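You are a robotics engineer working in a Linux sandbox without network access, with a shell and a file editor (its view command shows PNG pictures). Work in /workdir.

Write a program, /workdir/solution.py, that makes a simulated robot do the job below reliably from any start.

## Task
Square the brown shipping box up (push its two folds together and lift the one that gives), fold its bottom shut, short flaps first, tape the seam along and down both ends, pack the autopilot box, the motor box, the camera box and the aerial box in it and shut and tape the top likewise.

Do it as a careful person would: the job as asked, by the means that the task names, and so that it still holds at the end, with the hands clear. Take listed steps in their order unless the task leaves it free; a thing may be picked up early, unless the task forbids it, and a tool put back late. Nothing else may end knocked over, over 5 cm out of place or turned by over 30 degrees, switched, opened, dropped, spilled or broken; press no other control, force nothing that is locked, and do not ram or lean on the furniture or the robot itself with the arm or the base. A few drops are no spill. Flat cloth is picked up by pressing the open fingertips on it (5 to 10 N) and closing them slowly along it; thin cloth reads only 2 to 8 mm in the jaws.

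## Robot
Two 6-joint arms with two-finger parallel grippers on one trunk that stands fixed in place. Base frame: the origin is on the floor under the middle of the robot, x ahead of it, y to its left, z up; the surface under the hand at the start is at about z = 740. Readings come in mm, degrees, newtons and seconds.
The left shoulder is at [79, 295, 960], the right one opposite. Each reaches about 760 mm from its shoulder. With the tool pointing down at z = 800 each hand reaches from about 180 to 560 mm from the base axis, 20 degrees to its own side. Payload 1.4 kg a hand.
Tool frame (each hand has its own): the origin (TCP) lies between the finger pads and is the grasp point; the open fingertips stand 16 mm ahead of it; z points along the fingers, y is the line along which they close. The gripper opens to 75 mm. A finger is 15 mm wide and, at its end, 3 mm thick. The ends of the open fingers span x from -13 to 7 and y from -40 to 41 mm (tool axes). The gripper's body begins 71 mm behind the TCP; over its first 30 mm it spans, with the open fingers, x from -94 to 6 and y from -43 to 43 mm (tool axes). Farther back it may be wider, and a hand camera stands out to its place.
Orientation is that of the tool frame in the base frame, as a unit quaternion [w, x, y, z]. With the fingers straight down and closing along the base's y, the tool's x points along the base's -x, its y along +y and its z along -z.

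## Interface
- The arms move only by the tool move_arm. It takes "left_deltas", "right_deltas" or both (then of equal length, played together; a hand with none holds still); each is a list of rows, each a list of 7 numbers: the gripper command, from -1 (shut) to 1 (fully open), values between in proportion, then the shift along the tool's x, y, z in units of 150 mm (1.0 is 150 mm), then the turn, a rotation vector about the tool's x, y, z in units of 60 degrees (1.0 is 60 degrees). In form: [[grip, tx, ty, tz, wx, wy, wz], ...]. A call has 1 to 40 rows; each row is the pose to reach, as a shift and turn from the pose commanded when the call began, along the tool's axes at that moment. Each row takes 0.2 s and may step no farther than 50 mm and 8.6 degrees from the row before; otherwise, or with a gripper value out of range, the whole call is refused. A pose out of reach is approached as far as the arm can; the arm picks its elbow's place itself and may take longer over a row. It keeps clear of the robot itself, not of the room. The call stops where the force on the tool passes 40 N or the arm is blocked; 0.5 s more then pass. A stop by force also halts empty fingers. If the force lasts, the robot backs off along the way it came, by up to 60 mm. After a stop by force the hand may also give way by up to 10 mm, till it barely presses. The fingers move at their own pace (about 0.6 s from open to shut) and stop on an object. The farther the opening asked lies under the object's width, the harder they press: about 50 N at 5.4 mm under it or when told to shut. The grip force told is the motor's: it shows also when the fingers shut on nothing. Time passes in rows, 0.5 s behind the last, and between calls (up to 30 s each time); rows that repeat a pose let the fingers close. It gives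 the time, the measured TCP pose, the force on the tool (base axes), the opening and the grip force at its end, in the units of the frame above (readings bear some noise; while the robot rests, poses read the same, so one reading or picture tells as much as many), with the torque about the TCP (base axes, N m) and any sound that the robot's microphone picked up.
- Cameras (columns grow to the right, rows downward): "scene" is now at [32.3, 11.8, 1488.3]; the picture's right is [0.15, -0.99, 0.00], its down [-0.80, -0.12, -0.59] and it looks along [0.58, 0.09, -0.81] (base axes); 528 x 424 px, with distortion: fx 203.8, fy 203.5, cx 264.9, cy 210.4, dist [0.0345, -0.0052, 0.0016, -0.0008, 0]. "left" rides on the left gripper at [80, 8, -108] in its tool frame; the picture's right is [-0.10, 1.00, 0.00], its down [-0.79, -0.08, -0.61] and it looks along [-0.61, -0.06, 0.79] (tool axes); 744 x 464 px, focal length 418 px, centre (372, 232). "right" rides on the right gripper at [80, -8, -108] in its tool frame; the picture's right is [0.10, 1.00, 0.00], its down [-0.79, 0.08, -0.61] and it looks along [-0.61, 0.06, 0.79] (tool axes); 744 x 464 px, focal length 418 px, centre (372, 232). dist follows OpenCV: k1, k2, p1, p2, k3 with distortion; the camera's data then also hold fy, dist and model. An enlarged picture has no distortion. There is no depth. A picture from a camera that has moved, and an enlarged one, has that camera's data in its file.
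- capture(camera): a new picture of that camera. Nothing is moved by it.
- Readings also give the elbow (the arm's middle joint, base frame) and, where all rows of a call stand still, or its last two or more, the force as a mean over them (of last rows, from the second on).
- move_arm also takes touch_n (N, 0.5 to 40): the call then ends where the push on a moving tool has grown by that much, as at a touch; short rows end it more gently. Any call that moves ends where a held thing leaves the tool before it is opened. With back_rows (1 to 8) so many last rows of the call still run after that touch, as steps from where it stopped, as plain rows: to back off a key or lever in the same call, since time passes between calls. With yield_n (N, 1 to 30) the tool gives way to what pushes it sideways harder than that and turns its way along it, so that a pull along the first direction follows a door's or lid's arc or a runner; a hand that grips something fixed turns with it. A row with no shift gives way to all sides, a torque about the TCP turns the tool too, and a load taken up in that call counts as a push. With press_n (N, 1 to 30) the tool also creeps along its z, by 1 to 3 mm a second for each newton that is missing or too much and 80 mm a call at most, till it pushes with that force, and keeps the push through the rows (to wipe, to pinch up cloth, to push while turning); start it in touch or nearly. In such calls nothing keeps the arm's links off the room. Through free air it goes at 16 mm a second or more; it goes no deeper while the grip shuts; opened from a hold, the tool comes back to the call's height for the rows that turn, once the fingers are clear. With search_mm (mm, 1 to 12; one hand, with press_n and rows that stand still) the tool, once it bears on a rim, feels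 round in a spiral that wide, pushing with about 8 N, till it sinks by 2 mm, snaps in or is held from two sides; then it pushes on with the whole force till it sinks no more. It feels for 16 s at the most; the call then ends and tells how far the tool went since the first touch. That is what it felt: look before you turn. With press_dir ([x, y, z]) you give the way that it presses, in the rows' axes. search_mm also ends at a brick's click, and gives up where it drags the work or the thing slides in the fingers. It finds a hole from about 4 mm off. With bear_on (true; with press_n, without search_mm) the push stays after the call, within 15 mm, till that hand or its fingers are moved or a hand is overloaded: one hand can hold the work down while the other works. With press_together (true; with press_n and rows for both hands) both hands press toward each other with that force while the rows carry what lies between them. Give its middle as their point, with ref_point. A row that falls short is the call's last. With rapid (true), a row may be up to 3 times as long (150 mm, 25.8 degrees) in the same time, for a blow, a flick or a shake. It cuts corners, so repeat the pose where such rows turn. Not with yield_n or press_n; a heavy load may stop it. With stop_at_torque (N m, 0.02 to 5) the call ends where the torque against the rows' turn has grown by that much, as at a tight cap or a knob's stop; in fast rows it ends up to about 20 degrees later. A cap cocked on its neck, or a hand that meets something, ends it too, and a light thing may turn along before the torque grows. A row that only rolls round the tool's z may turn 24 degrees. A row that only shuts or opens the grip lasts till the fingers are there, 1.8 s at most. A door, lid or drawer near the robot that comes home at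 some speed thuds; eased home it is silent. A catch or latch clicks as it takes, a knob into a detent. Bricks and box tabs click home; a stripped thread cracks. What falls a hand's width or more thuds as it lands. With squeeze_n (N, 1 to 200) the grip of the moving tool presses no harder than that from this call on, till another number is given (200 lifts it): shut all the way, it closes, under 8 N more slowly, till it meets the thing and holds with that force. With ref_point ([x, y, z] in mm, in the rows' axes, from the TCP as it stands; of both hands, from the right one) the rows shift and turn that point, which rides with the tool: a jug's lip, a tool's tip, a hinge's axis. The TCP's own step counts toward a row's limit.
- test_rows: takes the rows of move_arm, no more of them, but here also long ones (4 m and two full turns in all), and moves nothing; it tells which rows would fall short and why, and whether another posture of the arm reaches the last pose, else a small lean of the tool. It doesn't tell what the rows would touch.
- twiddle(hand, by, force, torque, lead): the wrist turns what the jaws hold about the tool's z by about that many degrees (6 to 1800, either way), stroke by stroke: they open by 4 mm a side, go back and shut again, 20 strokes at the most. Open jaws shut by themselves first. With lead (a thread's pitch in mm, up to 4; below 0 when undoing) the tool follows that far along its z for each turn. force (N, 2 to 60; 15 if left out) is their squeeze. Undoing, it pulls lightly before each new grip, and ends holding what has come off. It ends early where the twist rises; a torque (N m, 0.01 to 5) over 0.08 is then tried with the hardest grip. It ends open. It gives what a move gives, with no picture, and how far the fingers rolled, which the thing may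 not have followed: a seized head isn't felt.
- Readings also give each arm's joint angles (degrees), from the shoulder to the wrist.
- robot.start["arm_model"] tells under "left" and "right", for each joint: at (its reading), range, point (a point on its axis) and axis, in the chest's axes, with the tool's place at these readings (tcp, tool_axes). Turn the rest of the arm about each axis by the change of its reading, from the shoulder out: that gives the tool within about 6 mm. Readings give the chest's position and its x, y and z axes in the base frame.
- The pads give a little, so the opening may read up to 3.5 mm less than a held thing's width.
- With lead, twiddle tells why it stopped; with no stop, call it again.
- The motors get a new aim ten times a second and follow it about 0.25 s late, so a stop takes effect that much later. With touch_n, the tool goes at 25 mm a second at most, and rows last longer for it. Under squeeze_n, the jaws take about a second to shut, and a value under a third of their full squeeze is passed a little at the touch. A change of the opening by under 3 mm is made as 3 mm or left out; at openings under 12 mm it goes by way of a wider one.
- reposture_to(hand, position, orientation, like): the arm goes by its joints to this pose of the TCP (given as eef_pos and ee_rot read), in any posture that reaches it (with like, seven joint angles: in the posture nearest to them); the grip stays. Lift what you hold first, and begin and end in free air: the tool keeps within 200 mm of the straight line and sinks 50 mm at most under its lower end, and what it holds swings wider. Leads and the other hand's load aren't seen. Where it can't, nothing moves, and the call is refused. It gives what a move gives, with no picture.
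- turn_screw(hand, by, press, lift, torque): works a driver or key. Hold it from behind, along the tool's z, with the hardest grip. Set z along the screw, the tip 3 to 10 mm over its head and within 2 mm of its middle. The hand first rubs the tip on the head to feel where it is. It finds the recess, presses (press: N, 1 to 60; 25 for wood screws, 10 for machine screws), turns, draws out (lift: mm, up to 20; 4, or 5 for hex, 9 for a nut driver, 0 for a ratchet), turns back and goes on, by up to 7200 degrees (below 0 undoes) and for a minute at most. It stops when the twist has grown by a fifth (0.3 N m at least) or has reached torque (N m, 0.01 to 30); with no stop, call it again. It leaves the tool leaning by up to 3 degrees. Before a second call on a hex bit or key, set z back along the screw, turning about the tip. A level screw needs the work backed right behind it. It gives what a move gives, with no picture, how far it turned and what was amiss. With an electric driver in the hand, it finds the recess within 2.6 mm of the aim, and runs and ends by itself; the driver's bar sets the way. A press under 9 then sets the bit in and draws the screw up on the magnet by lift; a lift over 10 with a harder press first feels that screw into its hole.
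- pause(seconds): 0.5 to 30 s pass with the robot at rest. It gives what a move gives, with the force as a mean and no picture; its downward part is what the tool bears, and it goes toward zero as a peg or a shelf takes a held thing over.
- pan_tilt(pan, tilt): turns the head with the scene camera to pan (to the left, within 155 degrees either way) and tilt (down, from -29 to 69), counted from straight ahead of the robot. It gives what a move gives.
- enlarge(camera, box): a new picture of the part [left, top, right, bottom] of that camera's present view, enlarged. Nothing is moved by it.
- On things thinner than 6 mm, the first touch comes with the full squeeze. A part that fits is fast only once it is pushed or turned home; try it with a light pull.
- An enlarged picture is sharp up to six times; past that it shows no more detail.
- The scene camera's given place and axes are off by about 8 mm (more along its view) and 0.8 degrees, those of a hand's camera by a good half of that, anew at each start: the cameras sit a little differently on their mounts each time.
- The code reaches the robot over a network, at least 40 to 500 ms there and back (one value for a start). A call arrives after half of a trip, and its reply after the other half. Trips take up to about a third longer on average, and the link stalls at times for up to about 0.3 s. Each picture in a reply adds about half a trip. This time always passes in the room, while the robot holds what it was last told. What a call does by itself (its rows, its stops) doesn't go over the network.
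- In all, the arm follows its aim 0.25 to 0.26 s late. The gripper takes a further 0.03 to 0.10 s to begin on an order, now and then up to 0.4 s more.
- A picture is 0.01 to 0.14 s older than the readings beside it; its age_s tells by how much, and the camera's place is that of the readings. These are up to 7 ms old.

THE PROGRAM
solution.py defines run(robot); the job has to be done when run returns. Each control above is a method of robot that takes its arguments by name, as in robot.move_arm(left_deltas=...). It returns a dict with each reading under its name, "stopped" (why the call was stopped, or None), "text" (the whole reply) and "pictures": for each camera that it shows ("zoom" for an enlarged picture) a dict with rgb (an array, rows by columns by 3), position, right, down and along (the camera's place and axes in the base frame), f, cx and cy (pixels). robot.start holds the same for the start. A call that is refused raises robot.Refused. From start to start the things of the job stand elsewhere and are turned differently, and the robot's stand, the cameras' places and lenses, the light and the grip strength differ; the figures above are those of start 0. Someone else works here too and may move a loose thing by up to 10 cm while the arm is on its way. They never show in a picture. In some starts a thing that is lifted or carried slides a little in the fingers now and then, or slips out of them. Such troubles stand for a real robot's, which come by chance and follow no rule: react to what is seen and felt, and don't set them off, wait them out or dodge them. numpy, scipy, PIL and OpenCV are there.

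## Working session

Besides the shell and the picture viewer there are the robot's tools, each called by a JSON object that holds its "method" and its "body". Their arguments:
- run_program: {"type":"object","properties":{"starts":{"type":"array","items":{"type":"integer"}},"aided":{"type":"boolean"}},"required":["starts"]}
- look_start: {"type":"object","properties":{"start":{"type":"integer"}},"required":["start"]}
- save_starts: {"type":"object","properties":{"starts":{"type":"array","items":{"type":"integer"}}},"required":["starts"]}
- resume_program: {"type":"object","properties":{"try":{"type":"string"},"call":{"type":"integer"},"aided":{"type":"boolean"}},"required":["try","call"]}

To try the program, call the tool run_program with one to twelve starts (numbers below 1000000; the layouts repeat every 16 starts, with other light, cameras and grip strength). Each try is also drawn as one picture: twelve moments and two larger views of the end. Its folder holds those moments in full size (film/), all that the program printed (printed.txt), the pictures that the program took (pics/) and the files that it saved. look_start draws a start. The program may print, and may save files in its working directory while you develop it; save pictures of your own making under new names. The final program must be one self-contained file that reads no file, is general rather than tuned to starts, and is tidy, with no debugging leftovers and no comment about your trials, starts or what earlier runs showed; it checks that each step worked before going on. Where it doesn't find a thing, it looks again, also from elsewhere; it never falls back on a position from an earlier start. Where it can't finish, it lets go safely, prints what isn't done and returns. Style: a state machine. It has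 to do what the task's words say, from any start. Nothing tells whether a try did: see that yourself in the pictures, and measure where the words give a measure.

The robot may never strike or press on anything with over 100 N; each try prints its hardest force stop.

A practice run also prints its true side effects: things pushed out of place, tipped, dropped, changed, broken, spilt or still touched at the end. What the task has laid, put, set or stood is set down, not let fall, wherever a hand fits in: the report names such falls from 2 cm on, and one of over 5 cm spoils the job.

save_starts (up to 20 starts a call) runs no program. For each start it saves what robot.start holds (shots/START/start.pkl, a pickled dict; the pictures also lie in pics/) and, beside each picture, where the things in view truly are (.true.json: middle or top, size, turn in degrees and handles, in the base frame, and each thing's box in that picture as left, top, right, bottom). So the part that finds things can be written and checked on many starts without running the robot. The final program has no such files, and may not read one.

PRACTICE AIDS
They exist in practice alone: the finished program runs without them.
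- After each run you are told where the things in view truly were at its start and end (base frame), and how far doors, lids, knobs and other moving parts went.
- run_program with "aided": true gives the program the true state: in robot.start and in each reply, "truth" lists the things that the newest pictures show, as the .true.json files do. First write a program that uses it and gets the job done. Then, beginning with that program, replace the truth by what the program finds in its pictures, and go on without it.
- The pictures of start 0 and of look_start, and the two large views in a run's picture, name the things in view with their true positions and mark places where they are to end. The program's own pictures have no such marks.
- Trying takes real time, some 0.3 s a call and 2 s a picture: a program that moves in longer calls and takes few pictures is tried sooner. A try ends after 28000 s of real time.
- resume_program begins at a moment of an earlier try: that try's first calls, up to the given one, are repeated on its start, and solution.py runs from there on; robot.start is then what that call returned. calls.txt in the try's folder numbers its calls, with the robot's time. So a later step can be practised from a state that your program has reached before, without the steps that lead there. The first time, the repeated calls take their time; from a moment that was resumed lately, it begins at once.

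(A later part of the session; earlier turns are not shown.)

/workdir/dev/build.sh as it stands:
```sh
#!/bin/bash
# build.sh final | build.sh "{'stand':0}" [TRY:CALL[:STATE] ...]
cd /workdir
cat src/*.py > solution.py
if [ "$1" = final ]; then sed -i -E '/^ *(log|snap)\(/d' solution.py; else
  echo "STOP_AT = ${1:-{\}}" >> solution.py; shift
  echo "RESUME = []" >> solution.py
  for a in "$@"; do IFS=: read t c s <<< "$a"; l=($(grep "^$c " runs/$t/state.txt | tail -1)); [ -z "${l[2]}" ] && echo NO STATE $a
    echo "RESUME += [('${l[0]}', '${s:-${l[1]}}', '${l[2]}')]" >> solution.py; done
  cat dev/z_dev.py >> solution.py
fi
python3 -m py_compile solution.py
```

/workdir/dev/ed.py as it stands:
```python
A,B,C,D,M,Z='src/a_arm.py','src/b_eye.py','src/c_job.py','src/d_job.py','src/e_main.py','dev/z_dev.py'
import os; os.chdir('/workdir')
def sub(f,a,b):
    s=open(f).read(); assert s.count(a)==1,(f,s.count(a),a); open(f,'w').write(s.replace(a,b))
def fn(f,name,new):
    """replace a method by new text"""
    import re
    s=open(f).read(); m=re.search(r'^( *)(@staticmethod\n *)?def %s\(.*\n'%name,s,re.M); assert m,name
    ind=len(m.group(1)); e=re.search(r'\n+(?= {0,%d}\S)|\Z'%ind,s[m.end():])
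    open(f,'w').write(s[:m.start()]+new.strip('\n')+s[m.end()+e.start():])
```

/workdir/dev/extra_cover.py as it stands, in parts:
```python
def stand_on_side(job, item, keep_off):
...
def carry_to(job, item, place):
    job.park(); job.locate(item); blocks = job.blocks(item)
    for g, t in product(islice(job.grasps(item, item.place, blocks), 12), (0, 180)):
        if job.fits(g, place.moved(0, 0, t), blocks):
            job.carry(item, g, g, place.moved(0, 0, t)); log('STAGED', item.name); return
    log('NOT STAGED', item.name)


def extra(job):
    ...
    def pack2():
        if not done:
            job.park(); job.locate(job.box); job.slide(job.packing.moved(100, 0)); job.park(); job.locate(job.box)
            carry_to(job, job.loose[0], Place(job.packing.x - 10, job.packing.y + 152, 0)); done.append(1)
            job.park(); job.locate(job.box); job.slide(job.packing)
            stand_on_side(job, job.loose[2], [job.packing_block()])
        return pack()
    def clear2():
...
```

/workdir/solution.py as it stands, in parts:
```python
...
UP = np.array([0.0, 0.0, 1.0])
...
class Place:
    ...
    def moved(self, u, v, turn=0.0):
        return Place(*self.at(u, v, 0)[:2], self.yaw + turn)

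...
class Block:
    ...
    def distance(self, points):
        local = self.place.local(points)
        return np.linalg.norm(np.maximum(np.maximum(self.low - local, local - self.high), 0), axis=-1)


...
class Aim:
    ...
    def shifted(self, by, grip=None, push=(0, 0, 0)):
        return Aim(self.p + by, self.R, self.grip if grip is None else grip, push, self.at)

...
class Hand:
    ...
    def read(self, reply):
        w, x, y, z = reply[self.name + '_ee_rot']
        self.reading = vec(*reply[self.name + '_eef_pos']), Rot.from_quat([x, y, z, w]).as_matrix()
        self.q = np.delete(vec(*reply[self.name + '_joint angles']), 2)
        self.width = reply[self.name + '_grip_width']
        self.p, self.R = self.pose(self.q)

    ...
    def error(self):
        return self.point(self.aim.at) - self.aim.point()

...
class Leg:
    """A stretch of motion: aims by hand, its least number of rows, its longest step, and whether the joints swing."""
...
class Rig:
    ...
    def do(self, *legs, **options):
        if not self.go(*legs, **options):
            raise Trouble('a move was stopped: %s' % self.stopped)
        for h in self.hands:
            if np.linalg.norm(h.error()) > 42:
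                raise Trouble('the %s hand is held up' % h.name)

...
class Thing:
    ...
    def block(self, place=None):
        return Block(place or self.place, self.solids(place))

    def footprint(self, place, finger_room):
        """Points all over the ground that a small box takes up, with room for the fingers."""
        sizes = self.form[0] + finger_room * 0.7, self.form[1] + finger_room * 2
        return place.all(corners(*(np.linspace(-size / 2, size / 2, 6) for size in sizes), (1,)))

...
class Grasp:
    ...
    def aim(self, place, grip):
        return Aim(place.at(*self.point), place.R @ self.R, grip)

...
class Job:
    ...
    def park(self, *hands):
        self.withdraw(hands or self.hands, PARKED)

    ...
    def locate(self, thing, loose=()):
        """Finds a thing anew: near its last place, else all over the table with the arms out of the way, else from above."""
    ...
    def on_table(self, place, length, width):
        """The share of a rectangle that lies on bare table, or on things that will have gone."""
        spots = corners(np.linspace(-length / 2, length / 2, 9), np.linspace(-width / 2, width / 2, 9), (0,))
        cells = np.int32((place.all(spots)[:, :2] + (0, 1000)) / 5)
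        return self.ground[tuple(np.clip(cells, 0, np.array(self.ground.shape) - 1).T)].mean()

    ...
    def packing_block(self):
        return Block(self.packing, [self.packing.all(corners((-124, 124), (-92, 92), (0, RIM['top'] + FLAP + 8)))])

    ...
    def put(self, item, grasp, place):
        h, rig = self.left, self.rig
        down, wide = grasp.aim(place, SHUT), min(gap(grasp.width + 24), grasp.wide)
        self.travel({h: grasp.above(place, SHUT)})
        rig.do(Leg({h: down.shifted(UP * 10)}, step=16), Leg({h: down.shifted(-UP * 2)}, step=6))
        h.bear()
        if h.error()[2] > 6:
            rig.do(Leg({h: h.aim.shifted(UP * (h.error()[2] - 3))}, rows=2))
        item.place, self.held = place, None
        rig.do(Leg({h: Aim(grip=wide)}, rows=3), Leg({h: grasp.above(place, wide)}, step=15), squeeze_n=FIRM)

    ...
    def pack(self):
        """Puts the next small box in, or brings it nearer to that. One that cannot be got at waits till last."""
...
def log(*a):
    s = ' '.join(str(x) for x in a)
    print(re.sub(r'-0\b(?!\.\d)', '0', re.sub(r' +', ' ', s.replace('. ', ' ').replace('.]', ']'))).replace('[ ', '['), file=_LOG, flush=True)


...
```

{"method": "run_program", "body": {"starts": [521,9,2,6], "aided": true}}

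```text
start 521: the program ran to its end; ended at 185 s after 144 calls; force stops 0; side effects: spares camera on the floor; spares camera was dropped, not set down; picture: runs/110_start521/film.png
truly, at the start (base frame, mm): brown shipping box middle [439.0, -217.0, 742.0], turned -60.0 degrees; autopilot box middle [618.0, 56.0, 755.0], turned 27.0 degrees; brown shipping box inside top [400.0, -239.0, 818.0], turned -60.0 degrees; motor box middle [471.0, -26.0, 760.0], turned -90.0 degrees; camera box middle [331.0, 7.0, 757.0], turned -120.0 degrees; aerial box middle [367.0, 169.0, 755.0], turned 8.0 degrees; brown shipping box left bottom flap middle [348.0, -229.0, 748.0], turned to 0.0 degrees (shut 90.0, open 0.0); brown shipping box front bottom flap middle [362.0, -261.0, 742.0], turned to 0.0 degrees (shut 90.0, open 0.0); brown shipping box left wall middle [422.0, -187.0, 748.0], turned to 2.0 degrees (shut 90.0, open 0.0); brown shipping box back bottom flap middle [437.0, -391.0, 751.0], turned to 0.0 degrees (shut 90.0, open 0.0); brown shipping box left top flap middle [495.0, -144.0, 748.0], turned to 0.0 degrees (shut 90.0, open 0.0); brown shipping box back wall middle [514.0, -347.0, 751.0], turned to 178.0 degrees (shut 90.0, open 0.0); brown shipping box front top flap middle [516.0, -173.0, 742.0], turned to 0.0 degrees (shut 90.0, open 0.0); brown shipping box back top flap middle [591.0, -303.0, 751.0], turned to 0.0 degrees (shut 90.0, open 0.0)
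truly, at the end (base frame, mm): brown shipping box middle [439.0, -217.0, 742.0], turned -60.0 degrees; autopilot box middle [618.0, 56.0, 755.0], turned 27.0 degrees; brown shipping box inside top [400.0, -239.0, 818.0], turned -60.0 degrees; motor box middle [471.0, -26.0, 760.0], turned -90.0 degrees; aerial box middle [380.0, 245.0, 755.0], turned 10.0 degrees
truly, parts that move: brown shipping box left bottom flap turns from 90 (shut) to 0 (open) degrees: 0 at the start, 0 to 0 on the way, 0 at the end; brown shipping box front bottom flap turns from 90 (shut) to 0 (open) degrees: 0 at the start, 0 to 0 on the way, 0 at the end; brown shipping box left wall turns from 90 (shut) to 0 (open) degrees: 2 at the start, 2 to 2 on the way, 2 at the end; brown shipping box back bottom flap turns from 90 (shut) to 0 (open) degrees: 0 at the start, 0 to 0 on the way, 0 at the end; brown shipping box left top flap turns from 90 (shut) to 0 (open) degrees: 0 at the start, 0 to 0 on the way, 0 at the end; brown shipping box back wall turns from 90 (shut) to 0 (open) degrees: 178 at the start, 178 to 178 on the way, 178 at the end; brown shipping box front top flap turns from 90 (shut) to 0 (open) degrees: 0 at the start, 0 to 0 on the way, 0 at the end; brown shipping box back top flap turns from 90 (shut) to 0 (open) degrees: 0 at the start, 0 to 0 on the way, 0 at the end
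clear: the camera is not to be seen
clear: the camera is not to be seen
clear: the camera is not to be seen
clear: the camera is not to be seen
clear: the camera is not to be seen
clear: the camera is not to be seen

start 9: the program ran to its end; ended at 164 s after 108 calls; force stops 0; side effects: none; picture: runs/110_start9/film.png
truly, at the start (base frame, mm): brown shipping box middle [439.0, -217.0, 742.0], turned -60.0 degrees; autopilot box middle [618.0, 56.0, 755.0], turned 27.0 degrees; brown shipping box inside top [400.0, -239.0, 818.0], turned -60.0 degrees; motor box middle [471.0, -26.0, 760.0], turned -90.0 degrees; camera box middle [331.0, 7.0, 757.0], turned -120.0 degrees; aerial box middle [367.0, 169.0, 755.0], turned 8.0 degrees; brown shipping box front bottom flap middle [362.0, -261.0, 742.0], turned to 0.0 degrees (shut 90.0, open 0.0); brown shipping box left bottom flap middle [348.0, -229.0, 748.0], turned to 0.0 degrees (shut 90.0, open 0.0); brown shipping box back bottom flap middle [437.0, -391.0, 751.0], turned to 0.0 degrees (shut 90.0, open 0.0); brown shipping box left wall middle [422.0, -187.0, 748.0], turned to 2.0 degrees (shut 90.0, open 0.0); brown shipping box back wall middle [514.0, -347.0, 751.0], turned to 178.0 degrees (shut 90.0, open 0.0); brown shipping box left top flap middle [495.0, -144.0, 748.0], turned to 0.0 degrees (shut 90.0, open 0.0); brown shipping box front top flap middle [516.0, -173.0, 742.0], turned to 0.0 degrees (shut 90.0, open 0.0); brown shipping box back top flap middle [591.0, -303.0, 751.0], turned to 0.0 degrees (shut 90.0, open 0.0); leaflet middle [759.0, -245.0, 873.0], turned -84.0 degrees; red tape gun middle [575.0, -629.0, 769.0], turned -2.0 degrees
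truly, at the end (base frame, mm): autopilot box middle [597.0, 258.0, 755.0], turned 90.0 degrees; brown shipping box inside top [400.0, -239.0, 818.0], turned -60.0 degrees; motor box middle [642.0, 175.0, 760.0], turned -89.0 degrees; camera box middle [484.0, 264.0, 757.0], turned -89.0 degrees; aerial box middle [380.0, 244.0, 755.0], turned 10.0 degrees
truly, parts that move: brown shipping box front bottom flap turns from 90 (shut) to 0 (open) degrees: 0 at the start, 0 to 0 on the way, 0 at the end; brown shipping box left bottom flap turns from 90 (shut) to 0 (open) degrees: 0 at the start, 0 to 0 on the way, 0 at the end; brown shipping box back bottom flap turns from 90 (shut) to 0 (open) degrees: 0 at the start, 0 to 0 on the way, 0 at the end; brown shipping box left wall turns from 90 (shut) to 0 (open) degrees: 2 at the start, 2 to 2 on the way, 2 at the end; brown shipping box back wall turns from 90 (shut) to 0 (open) degrees: 178 at the start, 178 to 178 on the way, 178 at the end; brown shipping box left top flap turns from 90 (shut) to 0 (open) degrees: 0 at the start, 0 to 0 on the way, 0 at the end; brown shipping box front top flap turns from 90 (shut) to 0 (open) degrees: 0 at the start, 0 to 0 on the way, 0 at the end; brown shipping box back top flap turns from 90 (shut) to 0 (open) degrees: 0 at the start, 0 to 0 on the way, 0 at the end

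start 2: the program ran to its end; ended at 182 s after 145 calls; force stops 0; side effects: spares camera on the floor; spares camera was dropped, not set down; picture: runs/110_start2/film.png
truly, at the start (base frame, mm): brown shipping box middle [433.0, -257.0, 742.0], turned -90.0 degrees; autopilot box middle [479.0, 141.0, 755.0], turned -3.0 degrees; brown shipping box inside top [389.0, -258.0, 818.0], turned -90.0 degrees; motor box middle [324.0, 155.0, 760.0], turned 19.0 degrees; camera box middle [385.0, -77.0, 757.0], turned 33.0 degrees; aerial box middle [539.0, 46.0, 755.0], turned -146.0 degrees; brown shipping box left bottom flap middle [348.0, -223.0, 748.0], turned to 0.0 degrees (shut 90.0, open 0.0); brown shipping box front bottom flap middle [345.0, -258.0, 742.0], turned to 0.0 degrees (shut 90.0, open 0.0); brown shipping box left wall middle [433.0, -222.0, 748.0], turned to 2.0 degrees (shut 90.0, open 0.0); brown shipping box back bottom flap middle [346.0, -408.0, 751.0], turned to 0.0 degrees (shut 90.0, open 0.0); brown shipping box back wall middle [435.0, -407.0, 751.0], turned to 178.0 degrees (shut 90.0, open 0.0); brown shipping box left top flap middle [518.0, -221.0, 748.0], turned to 0.0 degrees (shut 90.0, open 0.0); brown shipping box front top flap middle [522.0, -257.0, 742.0], turned to 0.0 degrees (shut 90.0, open 0.0); brown shipping box back top flap middle [523.0, -406.0, 751.0], turned to 0.0 degrees (shut 90.0, open 0.0)
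truly, at the end (base frame, mm): autopilot box middle [479.0, 140.0, 755.0], turned -2.0 degrees; brown shipping box inside top [389.0, -258.0, 818.0], turned -90.0 degrees; motor box middle [324.0, 155.0, 760.0], turned 19.0 degrees; camera box middle [496.0, 400.0, 22.0], turned 170.0 degrees; aerial box middle [380.0, 241.0, 755.0], turned 8.0 degrees; brown shipping box back bottom flap middle [346.0, -408.0, 751.0], turned to 0.0 degrees (shut 90.0, open 0.0); brown shipping box back wall middle [435.0, -407.0, 751.0], turned to 178.0 degrees (shut 90.0, open 0.0)
truly, parts that move: brown shipping box left bottom flap turns from 90 (shut) to 0 (open) degrees: 0 at the start, 0 to 0 on the way, 0 at the end; brown shipping box front bottom flap turns from 90 (shut) to 0 (open) degrees: 0 at the start, 0 to 0 on the way, 0 at the end; brown shipping box left wall turns from 90 (shut) to 0 (open) degrees: 2 at the start, 2 to 2 on the way, 2 at the end; brown shipping box back bottom flap turns from 90 (shut) to 0 (open) degrees: 0 at the start, 0 to 0 on the way, 0 at the end; brown shipping box back wall turns from 90 (shut) to 0 (open) degrees: 178 at the start, 178 to 178 on the way, 178 at the end; brown shipping box left top flap turns from 90 (shut) to 0 (open) degrees: 0 at the start, 0 to 0 on the way, 0 at the end; brown shipping box front top flap turns from 90 (shut) to 0 (open) degrees: 0 at the start, 0 to 0 on the way, 0 at the end; brown shipping box back top flap turns from 90 (shut) to 0 (open) degrees: 0 at the start, 0 to 0 on the way, 0 at the end
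clear: the camera is not to be seen
clear: the camera is not to be seen
clear: the camera is not to be seen
clear: the camera is not to be seen
clear: the camera is not to be seen
clear: the camera is not to be seen

start 6: the program ran to its end; ended at 187 s after 144 calls; force stops 0; side effects: spares camera on the floor; spares camera was dropped, not set down; camera box was let fall 80 cm into its place; picture: runs/110_start6/film.png
truly, at the start (base frame, mm): brown shipping box middle [279.0, -163.0, 742.0], turned -76.0 degrees; autopilot box middle [461.0, -108.0, 755.0], turned 83.0 degrees; brown shipping box inside top [236.0, -174.0, 818.0], turned -76.0 degrees; motor box middle [404.0, 94.0, 760.0], turned 108.0 degrees; camera box middle [302.0, 110.0, 757.0], turned 57.0 degrees; aerial box middle [573.0, 82.0, 755.0], turned -11.0 degrees; brown shipping box back top flap middle [401.0, -288.0, 751.0], turned to 0.0 degrees (shut 90.0, open 0.0); brown shipping box back wall middle [314.0, -309.0, 751.0], turned to 178.0 degrees (shut 90.0, open 0.0); brown shipping box back bottom flap middle [228.0, -330.0, 751.0], turned to 0.0 degrees (shut 90.0, open 0.0); brown shipping box front top flap middle [365.0, -143.0, 742.0], turned to 0.0 degrees (shut 90.0, open 0.0); brown shipping box left top flap middle [353.0, -109.0, 748.0], turned to 0.0 degrees (shut 90.0, open 0.0); brown shipping box left wall middle [271.0, -129.0, 748.0], turned to 2.0 degrees (shut 90.0, open 0.0); brown shipping box front bottom flap middle [193.0, -184.0, 742.0], turned to 0.0 degrees (shut 90.0, open 0.0); red tape gun middle [417.0, -525.0, 769.0], turned -4.0 degrees; brown shipping box left bottom flap middle [188.0, -149.0, 748.0], turned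 to 0.0 degrees (shut 90.0, open 0.0); leaflet middle [699.0, -212.0, 873.0], turned -78.0 degrees
truly, at the end (base frame, mm): autopilot box middle [461.0, -108.0, 755.0], turned 83.0 degrees; brown shipping box inside top [236.0, -174.0, 818.0], turned -76.0 degrees; motor box middle [418.0, 88.0, 760.0], turned 94.0 degrees; camera box middle [494.0, 536.0, 17.0], turned -100.0 degrees; aerial box middle [378.0, 242.0, 755.0], turned 11.0 degrees; brown shipping box back bottom flap middle [228.0, -330.0, 751.0], turned to 0.0 degrees (shut 90.0, open 0.0); brown shipping box back wall middle [314.0, -309.0, 751.0], turned to 178.0 degrees (shut 90.0, open 0.0); red tape gun middle [417.0, -525.0, 769.0], turned -4.0 degrees; brown shipping box front bottom flap middle [193.0, -184.0, 742.0], turned to 0.0 degrees (shut 90.0, open 0.0); brown shipping box left bottom flap middle [188.0, -149.0, 748.0], turned to 0.0 degrees (shut 90.0, open 0.0); brown shipping box back top flap middle [401.0, -288.0, 751.0], turned to 0.0 degrees (shut 90.0, open 0.0)
truly, parts that move: brown shipping box back top flap turns from 90 (shut) to 0 (open) degrees: 0 at the start, 0 to 0 on the way, 0 at the end; brown shipping box back wall turns from 90 (shut) to 0 (open) degrees: 178 at the start, 178 to 178 on the way, 178 at the end; brown shipping box back bottom flap turns from 90 (shut) to 0 (open) degrees: 0 at the start, 0 to 0 on the way, 0 at the end; brown shipping box front top flap turns from 90 (shut) to 0 (open) degrees: 0 at the start, 0 to 0 on the way, 0 at the end; brown shipping box left top flap turns from 90 (shut) to 0 (open) degrees: 0 at the start, 0 to 0 on the way, 0 at the end; brown shipping box left wall turns from 90 (shut) to 0 (open) degrees: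 2 at the start, 2 to 2 on the way, 2 at the end; brown shipping box front bottom flap turns from 90 (shut) to 0 (open) degrees: 0 at the start, 0 to 0 on the way, 0 at the end; brown shipping box left bottom flap turns from 90 (shut) to 0 (open) degrees: 0 at the start, 0 to 0 on the way, 0 at the end
clear: the camera is not to be seen
clear: the camera is not to be seen
clear: the camera is not to be seen
clear: the camera is not to be seen
clear: the camera is not to be seen
clear: the camera is not to be seen
```

```bash
cd /workdir; for s in 521 2 6 9; do echo "#### $s"; sed -n '/STAGED/,$p' runs/110_start$s/log.txt | grep -v "^  cal\|tip #" | head -$([ $s = 9 ] && echo 75 || echo 20) | cut -c1-150; done
```

```text
#### 521
STAGED aerial
 .withdraw:954 #51 t57 L[159 505 977] e[1 -2 1] r0 F[1 2 1] w60 
 see #52 camera ok [0.98] (330 6 60) err(-1 -1 0) 
 .pick:1252 #53 t63 L[329 6 799] e[-1 -1 0] r0 F[-2 2 0] w75 
 hand #54 camera [1.0] vs scene (4 1 -2) err(2 0 -2)
 .pick:1255 #55 t65 L[330 6 749] e[-2 -1 0] r0 F[0 0 1] w75 
 .pick:1258 #58 t70 L[332 8 747] e[0 1 -2] r0 F[0 1 0] w45 
 .pick:1265 #59 t72 L[334 6 801] e[2 0 2] r0 F[0 0 -2] w45 
 .put:1270 #60 t79 L[447 187 804] e[1 2 5] r1 F[-1 1 0] w45 
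 .put:1271 #61 t81 L[501 185 778] e[3 0 5] r1 F[-1 -1 2] w45 
 .put:1276 #62 t83 L[444 186 795] e[-2 1 -4] r1 F[0 0 -4] w53 
STOOD camera
== clear #62 t83
 .withdraw:954 #63 t89 L[157 507 977] e[-1 1 0] r0 F[0 -1 -2] w53 !thud 
 see #64 autopilot ok [0.98] (617 55 27) err(-1 -1 0) 
 see #65 motor ok [0.91] (473 -27 4) err(2 -1 4) 
 see #66 camera NO [0.0] (490 185 -90) err(-118 -53 -20) 
 .withdraw:954 #67 t90 L[157 507 977] e[-1 1 0] r0 F[0 1 -1] w53 R[79 -532 977] e[-2 1 0] r0 F[0 0 0] w0 
 .peer:1017 #69 t95 L[479 214 946] e[-3 -1 1] r0 F[-6 1 -2] w75 
 peer camera 0.0 None None
#### 2
STAGED aerial
 .withdraw:954 #51 t59 L[176 497 976] e[-1 -1 0] r0 F[2 1 1] w60 
 see #52 camera ok [0.99] (382 -75 31) err(-3 2 -2) 
 .pick:1252 #53 t66 L[383 -78 800] e[0 -3 1] r0 F[-5 5 0] w75 
 hand #55 camera [0.96] vs scene (1 -2 3) err(-2 0 1)
 .pick:1255 #56 t68 L[381 -76 750] e[-2 1 1] r1 F[2 -1 1] w75 
 .pick:1258 #58 t73 L[382 -75 746] e[-1 1 -3] r1 F[-1 0 2] w45 
 .pick:1265 #59 t74 L[384 -76 798] e[1 0 -1] r0 F[0 0 -2] w45 
 .put:1270 #60 t81 L[526 262 807] e[0 2 8] r2 F[1 0 1] w45 
 .put:1271 #61 t83 L[581 260 779] e[3 0 7] r1 F[-1 -1 2] w45 
 .put:1274 #62 t84 L[578 261 772] e[-1 1 -5] r1 F[0 -1 -3] w45 
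 .put:1276 #63 t86 L[523 262 795] e[-3 2 -4] r1 F[1 0 -3] w53 
STOOD camera
== clear #63 t86
 .withdraw:954 #64 t92 L[178 498 976] e[1 0 0] r0 F[0 0 -2] w53 !thud 
 see #65 autopilot ok [0.98] (478 141 -2) err(-1 1 0) 
 see #66 motor ok [0.94] (323 159 23) err(-1 4 4) 
 see #67 camera NO [0.0] (570 260 -90) err(74 -140 -80) 
 .withdraw:954 #68 t93 L[177 498 976] e[1 0 0] r0 F[0 -1 -1] w53 R[76 -529 977] e[0 3 0] r0 F[-1 0 0] w0 
 .peer:1017 #70 t97 L[484 213 945] e[2 -2 1] r0 F[-6 1 -2] w75 
#### 6
STAGED aerial
 .withdraw:954 #52 t60 L[172 507 976] e[-1 -1 -1] r0 F[-1 -1 -3] w60 
 see #53 camera ok [0.99] (300 110 55) err(-2 0 -2) 
 .pick:1252 #54 t65 L[299 112 800] e[-1 2 1] r0 F[1 0 1] w75 
 hand #56 camera [0.97] vs scene (4 7 -1) err(2 7 -2)
 .pick:1255 #57 t67 L[301 114 749] e[-1 -1 0] r1 F[1 0 0] w75 
 .pick:1258 #58 t71 L[300 113 748] e[-2 -1 -1] r0 F[1 -2 2] w45 
 .pick:1265 #59 t72 L[304 113 800] e[2 -1 1] r0 F[0 0 -1] w45 
 .put:1270 #60 t79 L[477 215 803] e[1 0 4] r1 F[0 0 3] w45 
 .put:1271 #61 t81 L[532 215 777] e[3 0 5] r1 F[-1 -1 0] w45 
 .put:1276 #62 t83 L[473 214 796] e[-3 -1 -3] r1 F[2 0 -3] w53 
STOOD camera
== clear #62 t83
 .withdraw:954 #63 t89 L[173 508 976] e[0 0 0] r0 F[0 0 -2] w53 !thud 
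 see #64 autopilot ok [0.97] (462 -109 84) err(1 -1 1) 
 see #65 motor ok [0.92, 0.92] (418 88 4) err(0 0 0) 
 see #66 camera NO [0.0] (520 215 -90) err(26 -321 10) 
 .withdraw:954 #67 t91 L[173 508 976] e[0 0 0] r0 F[1 0 -1] w53 R[88 -512 974] e[-1 1 0] r0 F[0 -1 0] w0 
 .peer:1017 #69 t96 L[478 217 946] e[-4 1 2] r1 F[-5 1 -2] w75 
 peer camera 0.0 None None
#### 9
STAGED aerial
 .withdraw:954 #49 t54 L[161 505 976] e[-1 0 -1] r0 F[1 0 1] w60 
 see #50 camera ok [0.97] (332 8 60) err(1 1 0) 
 .pick:1252 #51 t60 L[331 10 797] e[0 2 -2] r0 F[-2 1 0] w75 
 hand #53 camera [0.98] vs scene (-1 -2 -2) err(0 -1 -2)
 .pick:1255 #54 t62 L[331 6 750] e[0 -1 1] r0 F[1 0 1] w75 
 .pick:1258 #55 t66 L[330 7 748] e[-1 0 -1] r1 F[0 1 1] w44 
 .pick:1265 #56 t68 L[333 5 803] e[1 -2 4] r1 F[0 0 -2] w44 
 .put:1270 #57 t75 L[447 189 802] e[1 4 3] r1 F[1 -1 2] w44 
 .put:1271 #58 t77 L[502 185 778] e[4 0 6] r1 F[0 0 1] w44 
 .put:1274 #59 t78 L[498 187 773] e[0 2 -2] r0 F[0 0 -4] w44 
 .put:1276 #60 t80 L[444 186 797] e[-2 1 -2] r0 F[1 0 -3] w53 
STOOD camera
== clear #60 t80
 .withdraw:954 #61 t86 L[161 503 978] e[-1 -2 0] r0 F[0 0 -2] w53 
 see #62 autopilot ok [0.98] (619 57 27) err(1 1 0) 
 see #63 motor ok [0.9] (474 -25 0) err(3 1 0) 
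 see #64 camera ok [0.95] (495 194 -89) err(2 1 0) 
 see #65 aerial ok [0.96] (382 246 12) err(2 2 2) 
 .pick:1252 #66 t92 L[495 194 798] e[0 0 -1] r0 F[-4 1 0] w74 
 hand #67 camera [0.98] vs scene (-5 -4 -1) err(-3 -3 -1)
 .pick:1255 #68 t94 L[492 193 750] e[0 1 1] r0 F[-3 2 1] w74 
 .pick:1258 #69 t98 L[490 192 746] e[-2 1 -3] r0 F[-2 2 1] w44 
 .pick:1265 #70 t99 L[492 193 801] e[0 1 2] r0 F[0 0 -2] w44 
 .put:1270 #71 t105 L[481 259 800] e[1 -1 1] r0 F[0 0 0] w44 
 .put:1271 #72 t107 L[483 260 750] e[3 0 3] r1 F[1 0 1] w44 
 .put:1276 #73 t109 L[480 260 798] e[0 0 -1] r1 F[1 -1 -1] w69 
== clear #73 t109
 .withdraw:954 #74 t112 L[161 505 978] e[0 0 0] r0 F[0 2 1] w69 
 see #75 autopilot ok [0.98] (619 57 27) err(1 1 0) 
 see #76 motor ok [0.9] (474 -25 0) err(3 1 0) 
 see #77 camera ok [0.98] (485 265 92) err(1 1 1) 
 see #78 aerial ok [0.96] (382 246 12) err(2 2 2) 
 .pick:1252 #79 t119 L[627 57 799] e[-1 0 1] r0 F[-3 1 0] w74 
 hand #80 autopilot [0.97] vs scene (2 -2 -1) err(3 -1 -1)
 .pick:1255 #81 t121 L[629 54 753] e[0 -2 4] r0 F[-1 0 4] w74 
 .pick:1258 #84 t125 L[632 56 752] e[2 0 3] r1 F[0 0 3] w59 
 .pick:1265 #85 t126 L[631 56 792] e[2 0 -7] r0 F[-3 1 -3] w59 
 .put:1270 #86 t129 L[594 269 797] e[0 1 -2] r0 F[6 -2 -1] w59 
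 .put:1271 #87 t131 L[597 269 752] e[3 1 6] r1 F[-2 1 2] w59 
 .put:1276 #88 t133 L[594 271 798] e[0 3 -1] r1 F[3 -1 -1] w75 
== clear #88 t133
 .withdraw:954 #89 t137 L[160 506 978] e[-1 1 0] r0 F[1 2 2] w75 
 see #90 autopilot ok [0.93] (599 259 90) err(2 1 0) 
 see #91 motor ok [0.9] (474 -25 0) err(3 1 0) 
 see #92 camera ok [0.98] (485 264 92) err(1 0 1) 
 see #93 aerial ok [0.96] (382 246 11) err(2 2 1) 
 .pick:1252 #94 t144 L[483 -24 809] e[-2 1 1] r0 F[-3 3 0] w75 
 hand #96 motor [0.91] vs scene (-4 -5 16) err(-1 -4 16)
 .pick:1255 #97 t146 L[484 -25 757] e[-1 0 -1] r0 F[2 -1 1] w75 
 .pick:1258 #98 t149 L[485 -25 756] e[0 -1 -2] r0 F[-1 0 1] w54 
 .pick:1265 #99 t151 L[489 -28 810] e[4 -3 2] r1 F[-1 1 -2] w54 
 .put:1270 #100 t153 L[663 171 817] e[3 1 9] r1 F[0 0 0] w54 
 .put:1271 #101 t154 L[664 173 763] e[3 3 7] r1 F[0 0 1] w54 
 .put:1274 #102 t156 L[659 175 758] e[-2 5 -2] r0 F[-1 0 0] w54 
 .put:1276 #103 t158 L[660 174 803] e[-1 4 -5] r1 F[-3 2 -2] w75 
== clear #103 t158
 .withdraw:954 #104 t163 L[162 506 978] e[1 1 0] r0 F[2 1 1] w75 
 see #105 autopilot ok [0.94] (599 259 90) err(2 1 0) 
 see #106 motor ok [0.93] (645 177 2) err(3 2 1) 
 see #107 camera ok [0.98] (486 265 92) err(2 1 1) 
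 see #108 aerial ok [0.96] (382 246 12) err(2 2 2) 
== stop before drag #108 t163
== end #108 t163
```

```bash
cd /workdir; cat > /tmp/e.py <<'EOF'
exec(open('/workdir/dev/ed.py').read())
sub(C, '''        if h.error()[2] > 6:
            rig.do(Leg({h: h.aim.shifted(UP * (h.error()[2] - 3))}, rows=2))''', '''        if h.error()[2] > 5:
            rig.do(Leg({h: h.aim.shifted(UP * (h.error()[2] - 2))}, rows=2))''')
sub('dev/extra_cover.py', "            stand_on_side(job, job.loose[2], [job.packing_block()])\n", """            job.park(); cam = job.locate(job.loose[2])
            for p in sorted((cam.moved(0, s * 72, 90) for s in (1, -1)), key=lambda p: -min(t.block().distance(job.loose[3].footprint(p, 20)).min() for t in job.loose[:2] + [job.box]))[:1]:
                log('SPOT', p.p, job.on_table(p, 100, 50)); carry_to(job, job.loose[3], p)
""")
EOF
python3 /tmp/e.py; grep -A8 -m1 "^== pack" runs/107_start308/log.txt | cut -c1-140; grep "see .* \(camera\|motor\|aerial\|autopilot\) ok" runs/095_start308/log.txt | tail -12 | cut -c1-100;  dev/build.sh "{'short_flaps':0,'!':5}" 095_start308:437; cat dev/extra_cover.py >> solution.py; python3 -m py_compile solution.py
```

```text
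== pack #440 t609
 .withdraw:952 #441 t614 L[162 510 980] e[-1 -2 2] r0 F[2 3 0] w20 R[79 -524 976] e[-2 2 0] r0 F[1 -1 0] w0 
 see #442 shipping ok [0.82] (391 22 -89) [104 0 0 0] 
 see #443 motor ok [0.92] (428 310 85) err(0 2 -1) 
 .pick:1237 #444 t617 L[428 328 807] e[-1 1 3] r0 F[-2 0 1] w75 
 hand #446 motor [0.89] vs scene (2 -5 1) err(1 -3 0)
 .pick:1240 #447 t620 L[431 324 753] e[1 0 -2] r0 F[1 0 2] w75 
 .pick:1243 #450 t624 L[428 324 751] e[-2 -1 -3] r0 F[2 0 1] w49 
 .pick:1250 #451 t626 L[432 323 806] e[2 -1 2] r0 F[0 0 -1] w49 
 see #65 autopilot ok [0.97] (305 382 0) err(-2 2 0) 
 see #66 motor ok [0.93] (428 310 85) err(0 2 -1) 
 see #67 camera ok [0.98] (340 288 2) err(-2 0 0) 
 see #68 aerial ok [0.98] (555 111 58) err(0 0 0) 
 see #81 autopilot ok [0.97] (305 382 0) err(-2 2 0) 
 see #82 motor ok [0.92] (428 310 85) err(0 2 -1) 
 see #83 camera ok [0.98] (340 288 2) err(-2 0 0) 
 see #84 aerial ok [0.97] (414 219 182) err(-2 1 1) 
 see #419 autopilot ok [0.97] (305 382 0) err(-2 2 0) 
 see #440 motor ok [0.92] (428 310 85) err(0 2 -1) 
 see #463 camera ok [0.98] (340 288 2) err(-2 0 0) 
 see #486 aerial ok [0.96] (414 219 182) err(-2 1 1) 
```

{"method": "resume_program", "body": {"try": "095_start308", "call": 437, "aided": true}}

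```text
start 308: the program crashed; ended at 674 s after 35 calls; force stops 0; side effects: none; picture: runs/111_start308/film.png
truly, at the start (base frame, mm): brown shipping box middle [406.0, -73.0, 742.0], turned -60.0 degrees; autopilot box middle [319.0, 166.0, 755.0], turned 80.0 degrees; brown shipping box inside top [367.0, -96.0, 818.0], turned -60.0 degrees; motor box middle [428.0, 308.0, 760.0], turned 86.0 degrees; camera box middle [342.0, 288.0, 757.0], turned -178.0 degrees; aerial box middle [480.0, 168.0, 755.0], turned -115.0 degrees; brown shipping box left bottom flap middle [315.0, -86.0, 748.0], turned to 0.0 degrees (shut 90.0, open 0.0); brown shipping box front bottom flap middle [329.0, -118.0, 742.0], turned to 0.0 degrees (shut 90.0, open 0.0); brown shipping box left wall middle [388.0, -43.0, 748.0], turned to 2.0 degrees (shut 90.0, open 0.0); brown shipping box left top flap middle [461.0, 0.0, 748.0], turned to 0.0 degrees (shut 90.0, open 0.0); brown shipping box back bottom flap middle [405.0, -247.0, 751.0], turned to 0.0 degrees (shut 90.0, open 0.0); brown shipping box front top flap middle [482.0, -28.0, 742.0], turned to 0.0 degrees (shut 90.0, open 0.0); brown shipping box back wall middle [482.0, -202.0, 751.0], turned to 178.0 degrees (shut 90.0, open 0.0); brown shipping box back top flap middle [558.0, -157.0, 751.0], turned to 0.0 degrees (shut 90.0, open 0.0)
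truly, at the end (base frame, mm): brown shipping box middle [465.0, 16.0, 792.0], turned -90.0 degrees; autopilot box middle [424.0, 62.0, 762.0], turned -90.0 degrees; motor box middle [382.0, 165.0, 760.0], turned 0.0 degrees; camera box middle [342.0, 288.0, 757.0], turned -178.0 degrees; aerial box middle [416.0, 218.0, 755.0], turned 1.0 degrees
truly, parts that move: brown shipping box left bottom flap turns from 90 (shut) to 0 (open) degrees: 0 at the start, 0 to 89.8 on the way, 89.8 at the end; brown shipping box front bottom flap turns from 90 (shut) to 0 (open) degrees: 0 at the start, 0 to 90.1 on the way, 90.1 at the end; brown shipping box left wall turns from 90 (shut) to 0 (open) degrees: 2 at the start, 2 to 88.3 on the way, 88.3 at the end; brown shipping box left top flap turns from 90 (shut) to 0 (open) degrees: 0 at the start, -1.5 to 0 on the way, -1.4 at the end; brown shipping box back bottom flap turns from 90 (shut) to 0 (open) degrees: 0 at the start, 0 to 90.1 on the way, 90.1 at the end; brown shipping box front top flap turns from 90 (shut) to 0 (open) degrees: 0 at the start, -1.3 to 0 on the way, -1.2 at the end; brown shipping box back wall turns from 90 (shut) to 0 (open) degrees: 178 at the start, 91.7 to 178 on the way, 91.7 at the end; brown shipping box back top flap turns from 90 (shut) to 0 (open) degrees: 0 at the start, -2.5 to 0 on the way, -0.8 at the end
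Traceback (most recent call last):
  File "solution.py", line 2327, in run
    job.run(state)
    ~~~~~~~^^^^^^^
  File "solution.py", line 2116, in run
    state = getattr(self, state)()
  File "solution.py", line 2361, in pack2
    for p in sorted((cam.moved(0, s * 72, 90) for s in (1, -1)), key=lambda p: -min(t.block().distance(job.loose[3].footprint(p, 20)).min() for t in job.loose[:2] + [job.box]))[:1]:
             ~~~~~~^^^^^^^^^^^^^^^^^^^^^^^^^^^^^^^^^^^^^^^^^^^^^^^^^^^^^^^^^^^^^^^^^^^^^^^^^^^^^^^^^^^^^^^^^^^^^^^^^^^^^^^^^^^^^^^^^^^^^^^^^^^^^^^^^^^^^^^^^^^^^^^^^^^^^^^^^^^^^
  File "solution.py", line 2361, in <lambda>
    for p in sorted((cam.moved(0, s * 72, 90) for s in (1, -1)), key=lambda p: -min(t.block().distance(job.loose[3].footprint(p, 20)).min() for t in job.loose[:2] + [job.box]))[:1]:
                                                                                ~~~^^^^^^^^^^^^^^^^^^^^^^^^^^^^^^^^^^^^^^^^^^^^^^^^^^^^^^^^^^^^^^^^^^^^^^^^^^^^^^^^^^^^^^^^^^^^
  File "solution.py", line 2361, in <genexpr>
    for p in sorted((cam.moved(0, s * 72, 90) for s in (1, -1)), key=lambda p: -min(t.block().distance(job.loose[3].footprint(p, 20)).min() for t in job.loose[:2] + [job.box]))[:1]:
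                                                                                                       ~~~~~~~~~^^^
IndexError: list index out of range
```

```bash
cd /workdir; python3 - <<'EOF'
s=open('dev/extra_cover.py').read()
a=s.index("            job.park(); cam = "); b=s.index("        return pack()")
open('dev/extra_cover.py','w').write(s[:a]+s[b:])
EOF
dev/build.sh "{'short_flaps':0,'!':5}" 095_start308:437; cat dev/extra_cover.py >> solution.py; python3 -m py_compile solution.py
```

```text
(no output)
```

{"method": "resume_program", "body": {"try": "095_start308", "call": 437, "aided": true}}

```text
start 308: the program ran to its end; ended at 790 s after 115 calls; force stops 0; side effects: none; picture: runs/112_start308/film.png
truly, at the start (base frame, mm): brown shipping box middle [406.0, -73.0, 742.0], turned -60.0 degrees; autopilot box middle [319.0, 166.0, 755.0], turned 80.0 degrees; brown shipping box inside top [367.0, -96.0, 818.0], turned -60.0 degrees; motor box middle [428.0, 308.0, 760.0], turned 86.0 degrees; camera box middle [342.0, 288.0, 757.0], turned -178.0 degrees; aerial box middle [480.0, 168.0, 755.0], turned -115.0 degrees; brown shipping box left bottom flap middle [315.0, -86.0, 748.0], turned to 0.0 degrees (shut 90.0, open 0.0); brown shipping box front bottom flap middle [329.0, -118.0, 742.0], turned to 0.0 degrees (shut 90.0, open 0.0); brown shipping box left wall middle [388.0, -43.0, 748.0], turned to 2.0 degrees (shut 90.0, open 0.0); brown shipping box left top flap middle [461.0, 0.0, 748.0], turned to 0.0 degrees (shut 90.0, open 0.0); brown shipping box back bottom flap middle [405.0, -247.0, 751.0], turned to 0.0 degrees (shut 90.0, open 0.0); brown shipping box front top flap middle [482.0, -28.0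, 742.0], turned to 0.0 degrees (shut 90.0, open 0.0); brown shipping box back wall middle [482.0, -202.0, 751.0], turned to 178.0 degrees (shut 90.0, open 0.0); brown shipping box back top flap middle [558.0, -157.0, 751.0], turned to 0.0 degrees (shut 90.0, open 0.0)
truly, at the end (base frame, mm): brown shipping box middle [460.0, -1.0, 792.0], turned -93.0 degrees; autopilot box middle [421.0, 47.0, 762.0], turned -93.0 degrees; motor box middle [351.0, 6.0, 763.0], turned -178.0 degrees; camera box middle [342.0, -59.0, 765.0], turned 91.0 degrees; aerial box middle [425.0, -54.0, 762.0], turned -86.0 degrees; brown shipping box front top flap middle [461.0, -2.0, 881.0], turned to -1.3 degrees (shut 90.0, open 0.0); brown shipping box right top flap middle [378.0, -112.0, 877.0], turned to -0.1 degrees (shut 90.0, open 0.0); brown shipping box back top flap middle [306.0, 2.0, 881.0], turned to -0.6 degrees (shut 90.0, open 0.0); brown shipping box left top flap middle [389.0, 113.0, 877.0], turned to -1.5 degrees (shut 90.0, open 0.0); brown shipping box right wall middle [378.0, -112.0, 792.0], turned to 88.3 degrees (shut 90.0, open 0.0); brown shipping box back wall middle [307.0, 2.0, 792.0], turned to 91.7 degrees (shut 90.0, open 0.0); brown shipping box right bottom flap middle [379.0, -74.0, 745.0], turned to 89.7 degrees (shut 90.0, open 0.0); brown shipping box left wall middle [389.0, 112.0, 792.0], turned to 88.3 degrees (shut 90.0, open 0.0); brown shipping box front bottom flap middle [422.0, 0.0, 742.0], turned to 90.0 degrees (shut 90.0, open 0.0); brown shipping box back bottom flap middle [345.0, 0.0, 742.0], turned to 90.0 degrees (shut 90.0, open 0.0); brown shipping box left bottom flap middle [388.0, 74.0, 745.0], turned to 89.7 degrees (shut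 90.0, open 0.0)
truly, parts that move: brown shipping box left bottom flap turns from 90 (shut) to 0 (open) degrees: 0 at the start, 0 to 89.8 on the way, 89.7 at the end; brown shipping box front bottom flap turns from 90 (shut) to 0 (open) degrees: 0 at the start, 0 to 90.1 on the way, 90 at the end; brown shipping box left wall turns from 90 (shut) to 0 (open) degrees: 2 at the start, 2 to 88.3 on the way, 88.3 at the end; brown shipping box left top flap turns from 90 (shut) to 0 (open) degrees: 0 at the start, -1.5 to 2.2 on the way, -1.5 at the end; brown shipping box back bottom flap turns from 90 (shut) to 0 (open) degrees: 0 at the start, 0 to 90.1 on the way, 90 at the end; brown shipping box front top flap turns from 90 (shut) to 0 (open) degrees: 0 at the start, -1.3 to 0 on the way, -1.3 at the end; brown shipping box back wall turns from 90 (shut) to 0 (open) degrees: 178 at the start, 91.7 to 178 on the way, 91.7 at the end; brown shipping box back top flap turns from 90 (shut) to 0 (open) degrees: 0 at the start, -2.4 to 0 on the way, -0.6 at the end
```

```bash
cd /workdir; grep -v "withdraw\|snap\|\.pick\|\.insert" runs/112_start308/log.txt | cut -c1-150
```

```text
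 see #442 shipping ok [0.82] (391 22 -89) [104 0 0 0] 
 .slide:1555 #443 t619 L[317 42 953] e[1 1 1] r0 F[-1 1 1] w50 
 see #444 shipping NO [0.87] (391 22 -89) [104 0 0 0] back_b=90 front_b=90 leftW=88 left_b=90 right_b=90
 .slide:1556 #445 t621 L[317 41 888] e[1 0 0] r0 F[1 0 1] w50 
 .slide:1558 #446 t624 L[316 -66 889] e[1 -1 1] r0 F[-2 3 1] w2 
 .slide:1560 #447 t626 L[315 -66 951] e[0 0 -1] r0 F[0 0 -2] w46 
 see #449 shipping ok [0.82] (393 -83 -89) [104 0 0 0] err(-2 -1 1) 
 see #451 motor ok [0.92] (428 310 85) err(0 2 -1) 
 hand #453 motor [0.91] vs scene (-1 -4 2) err(-1 -2 1)
 .put:1270 #457 t645 L[379 166 805] e[-1 -1 1] r1 F[2 -2 0] w54 
 .put:1271 #458 t647 L[380 166 753] e[0 -1 1] r1 F[-1 1 0] w54 
 .put:1276 #459 t649 L[380 166 801] e[0 -1 -3] r1 F[0 1 -1] w75 
STAGED motor
 see #461 shipping ok [0.83] (393 -83 -89) [104 0 0 0] 
 .slide:1555 #462 t659 L[317 -64 947] e[0 1 -5] r1 F[-1 2 -1] w50 
 see #463 shipping NO [0.87] (393 -83 -89) [104 0 0 0] front_b=90 leftW=88 left_b=90 right_b=90
 .slide:1556 #464 t661 L[318 -68 887] e[0 -3 -1] r0 F[1 0 2] w50 
 .slide:1558 #467 t666 L[312 38 887] e[-3 3 0] r1 F[0 -2 0] w2 
 .slide:1560 #470 t669 L[321 31 955] e[6 -4 3] r2 F[0 0 -2] w46 
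== pack #470 t669
 see #472 shipping ok [0.82] (383 15 -89) [104 0 0 0] 
 see #473 motor ok [0.94] (380 170 -8) err(-2 6 -8) 
 hand #476 motor [0.97] vs scene (-1 -1 3) err(-3 6 -5)
 .put:1270 #480 t693 L[292 387 806] e[2 -1 0] r0 F[2 -1 -1] w56 
 .put:1271 #481 t695 L[290 387 755] e[0 -1 1] r0 F[0 -1 4] w55 
 .put:1276 #482 t697 L[290 388 807] e[0 0 1] r0 F[0 0 -2] w75 
== pack #482 t697
 see #484 shipping ok [0.86, 0.86] (378 -4 -89) [104 0 0 0] 
 see #485 motor ok [0.93] (289 383 186) err(-2 2 2) 
 hand #488 motor [0.97] vs scene (-4 6 -2) err(-5 8 0)
 see #493 shipping NO [0.91] (378 -4 -89) [104 0 0 0] back_b=90 front_b=90 leftW=88 left_b=90 right_b=90
 held 0.99 [-4.3 -4.3 0 ] [-1 -3.5 -2.8]
 items {'aut': (array([-51., 44., 22]), -4), 'mot': (array([-11., -27., 23]), -89)}
== pack #505 t726
 see #507 shipping ok [0.82] (380 1 -92) [104 0 0 0] 
 see #508 camera ok [0.98] (340 288 2) err(-2 0 0) 
 hand #511 camera [0.93] vs scene (-4 -4 -2) err(-6 -3 -2)
 see #516 shipping NO [0.88] (380 1 -92) [104 0 0 0] front_b=90 leftW=88 left_b=90 right_b=90
 held 1.0 [-2.7 -7 0 ] [0.1 -5.9 -4.4]
 items {'aut': (array([-48., 40., 22]), -1), 'mot': (array([-4., -29., 23]), -86), 'cam': (array([61., -36., 25]), 3)}
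== pack #527 t756
 see #529 shipping ok [0.81] (380 1 -92) [104 0 0 0] 
 see #530 aerial ok [0.96] (414 219 181) err(-2 1 0) 
 hand #533 aerial [0.95] vs scene (-3 -4 -1) err(-4 -2 -1)
 see #540 shipping NO [0.89] (380 1 -92) [104 0 0 0] front_b=90 leftW=88 left_b=90 right_b=90
 held 1.0 [-2.7 -4.3 0 ] [1.6 -5.1 -7.4]
 items {'aut': (array([-48., 40., 22]), -1), 'mot': (array([-4., -29., 23]), -86), 'cam': (array([61., -35., 25]), 3), 'aer': (array([53., 47., 22]), 
== pack #552 t790
== stop before short_flaps #552 t790
== end #552 t790
```

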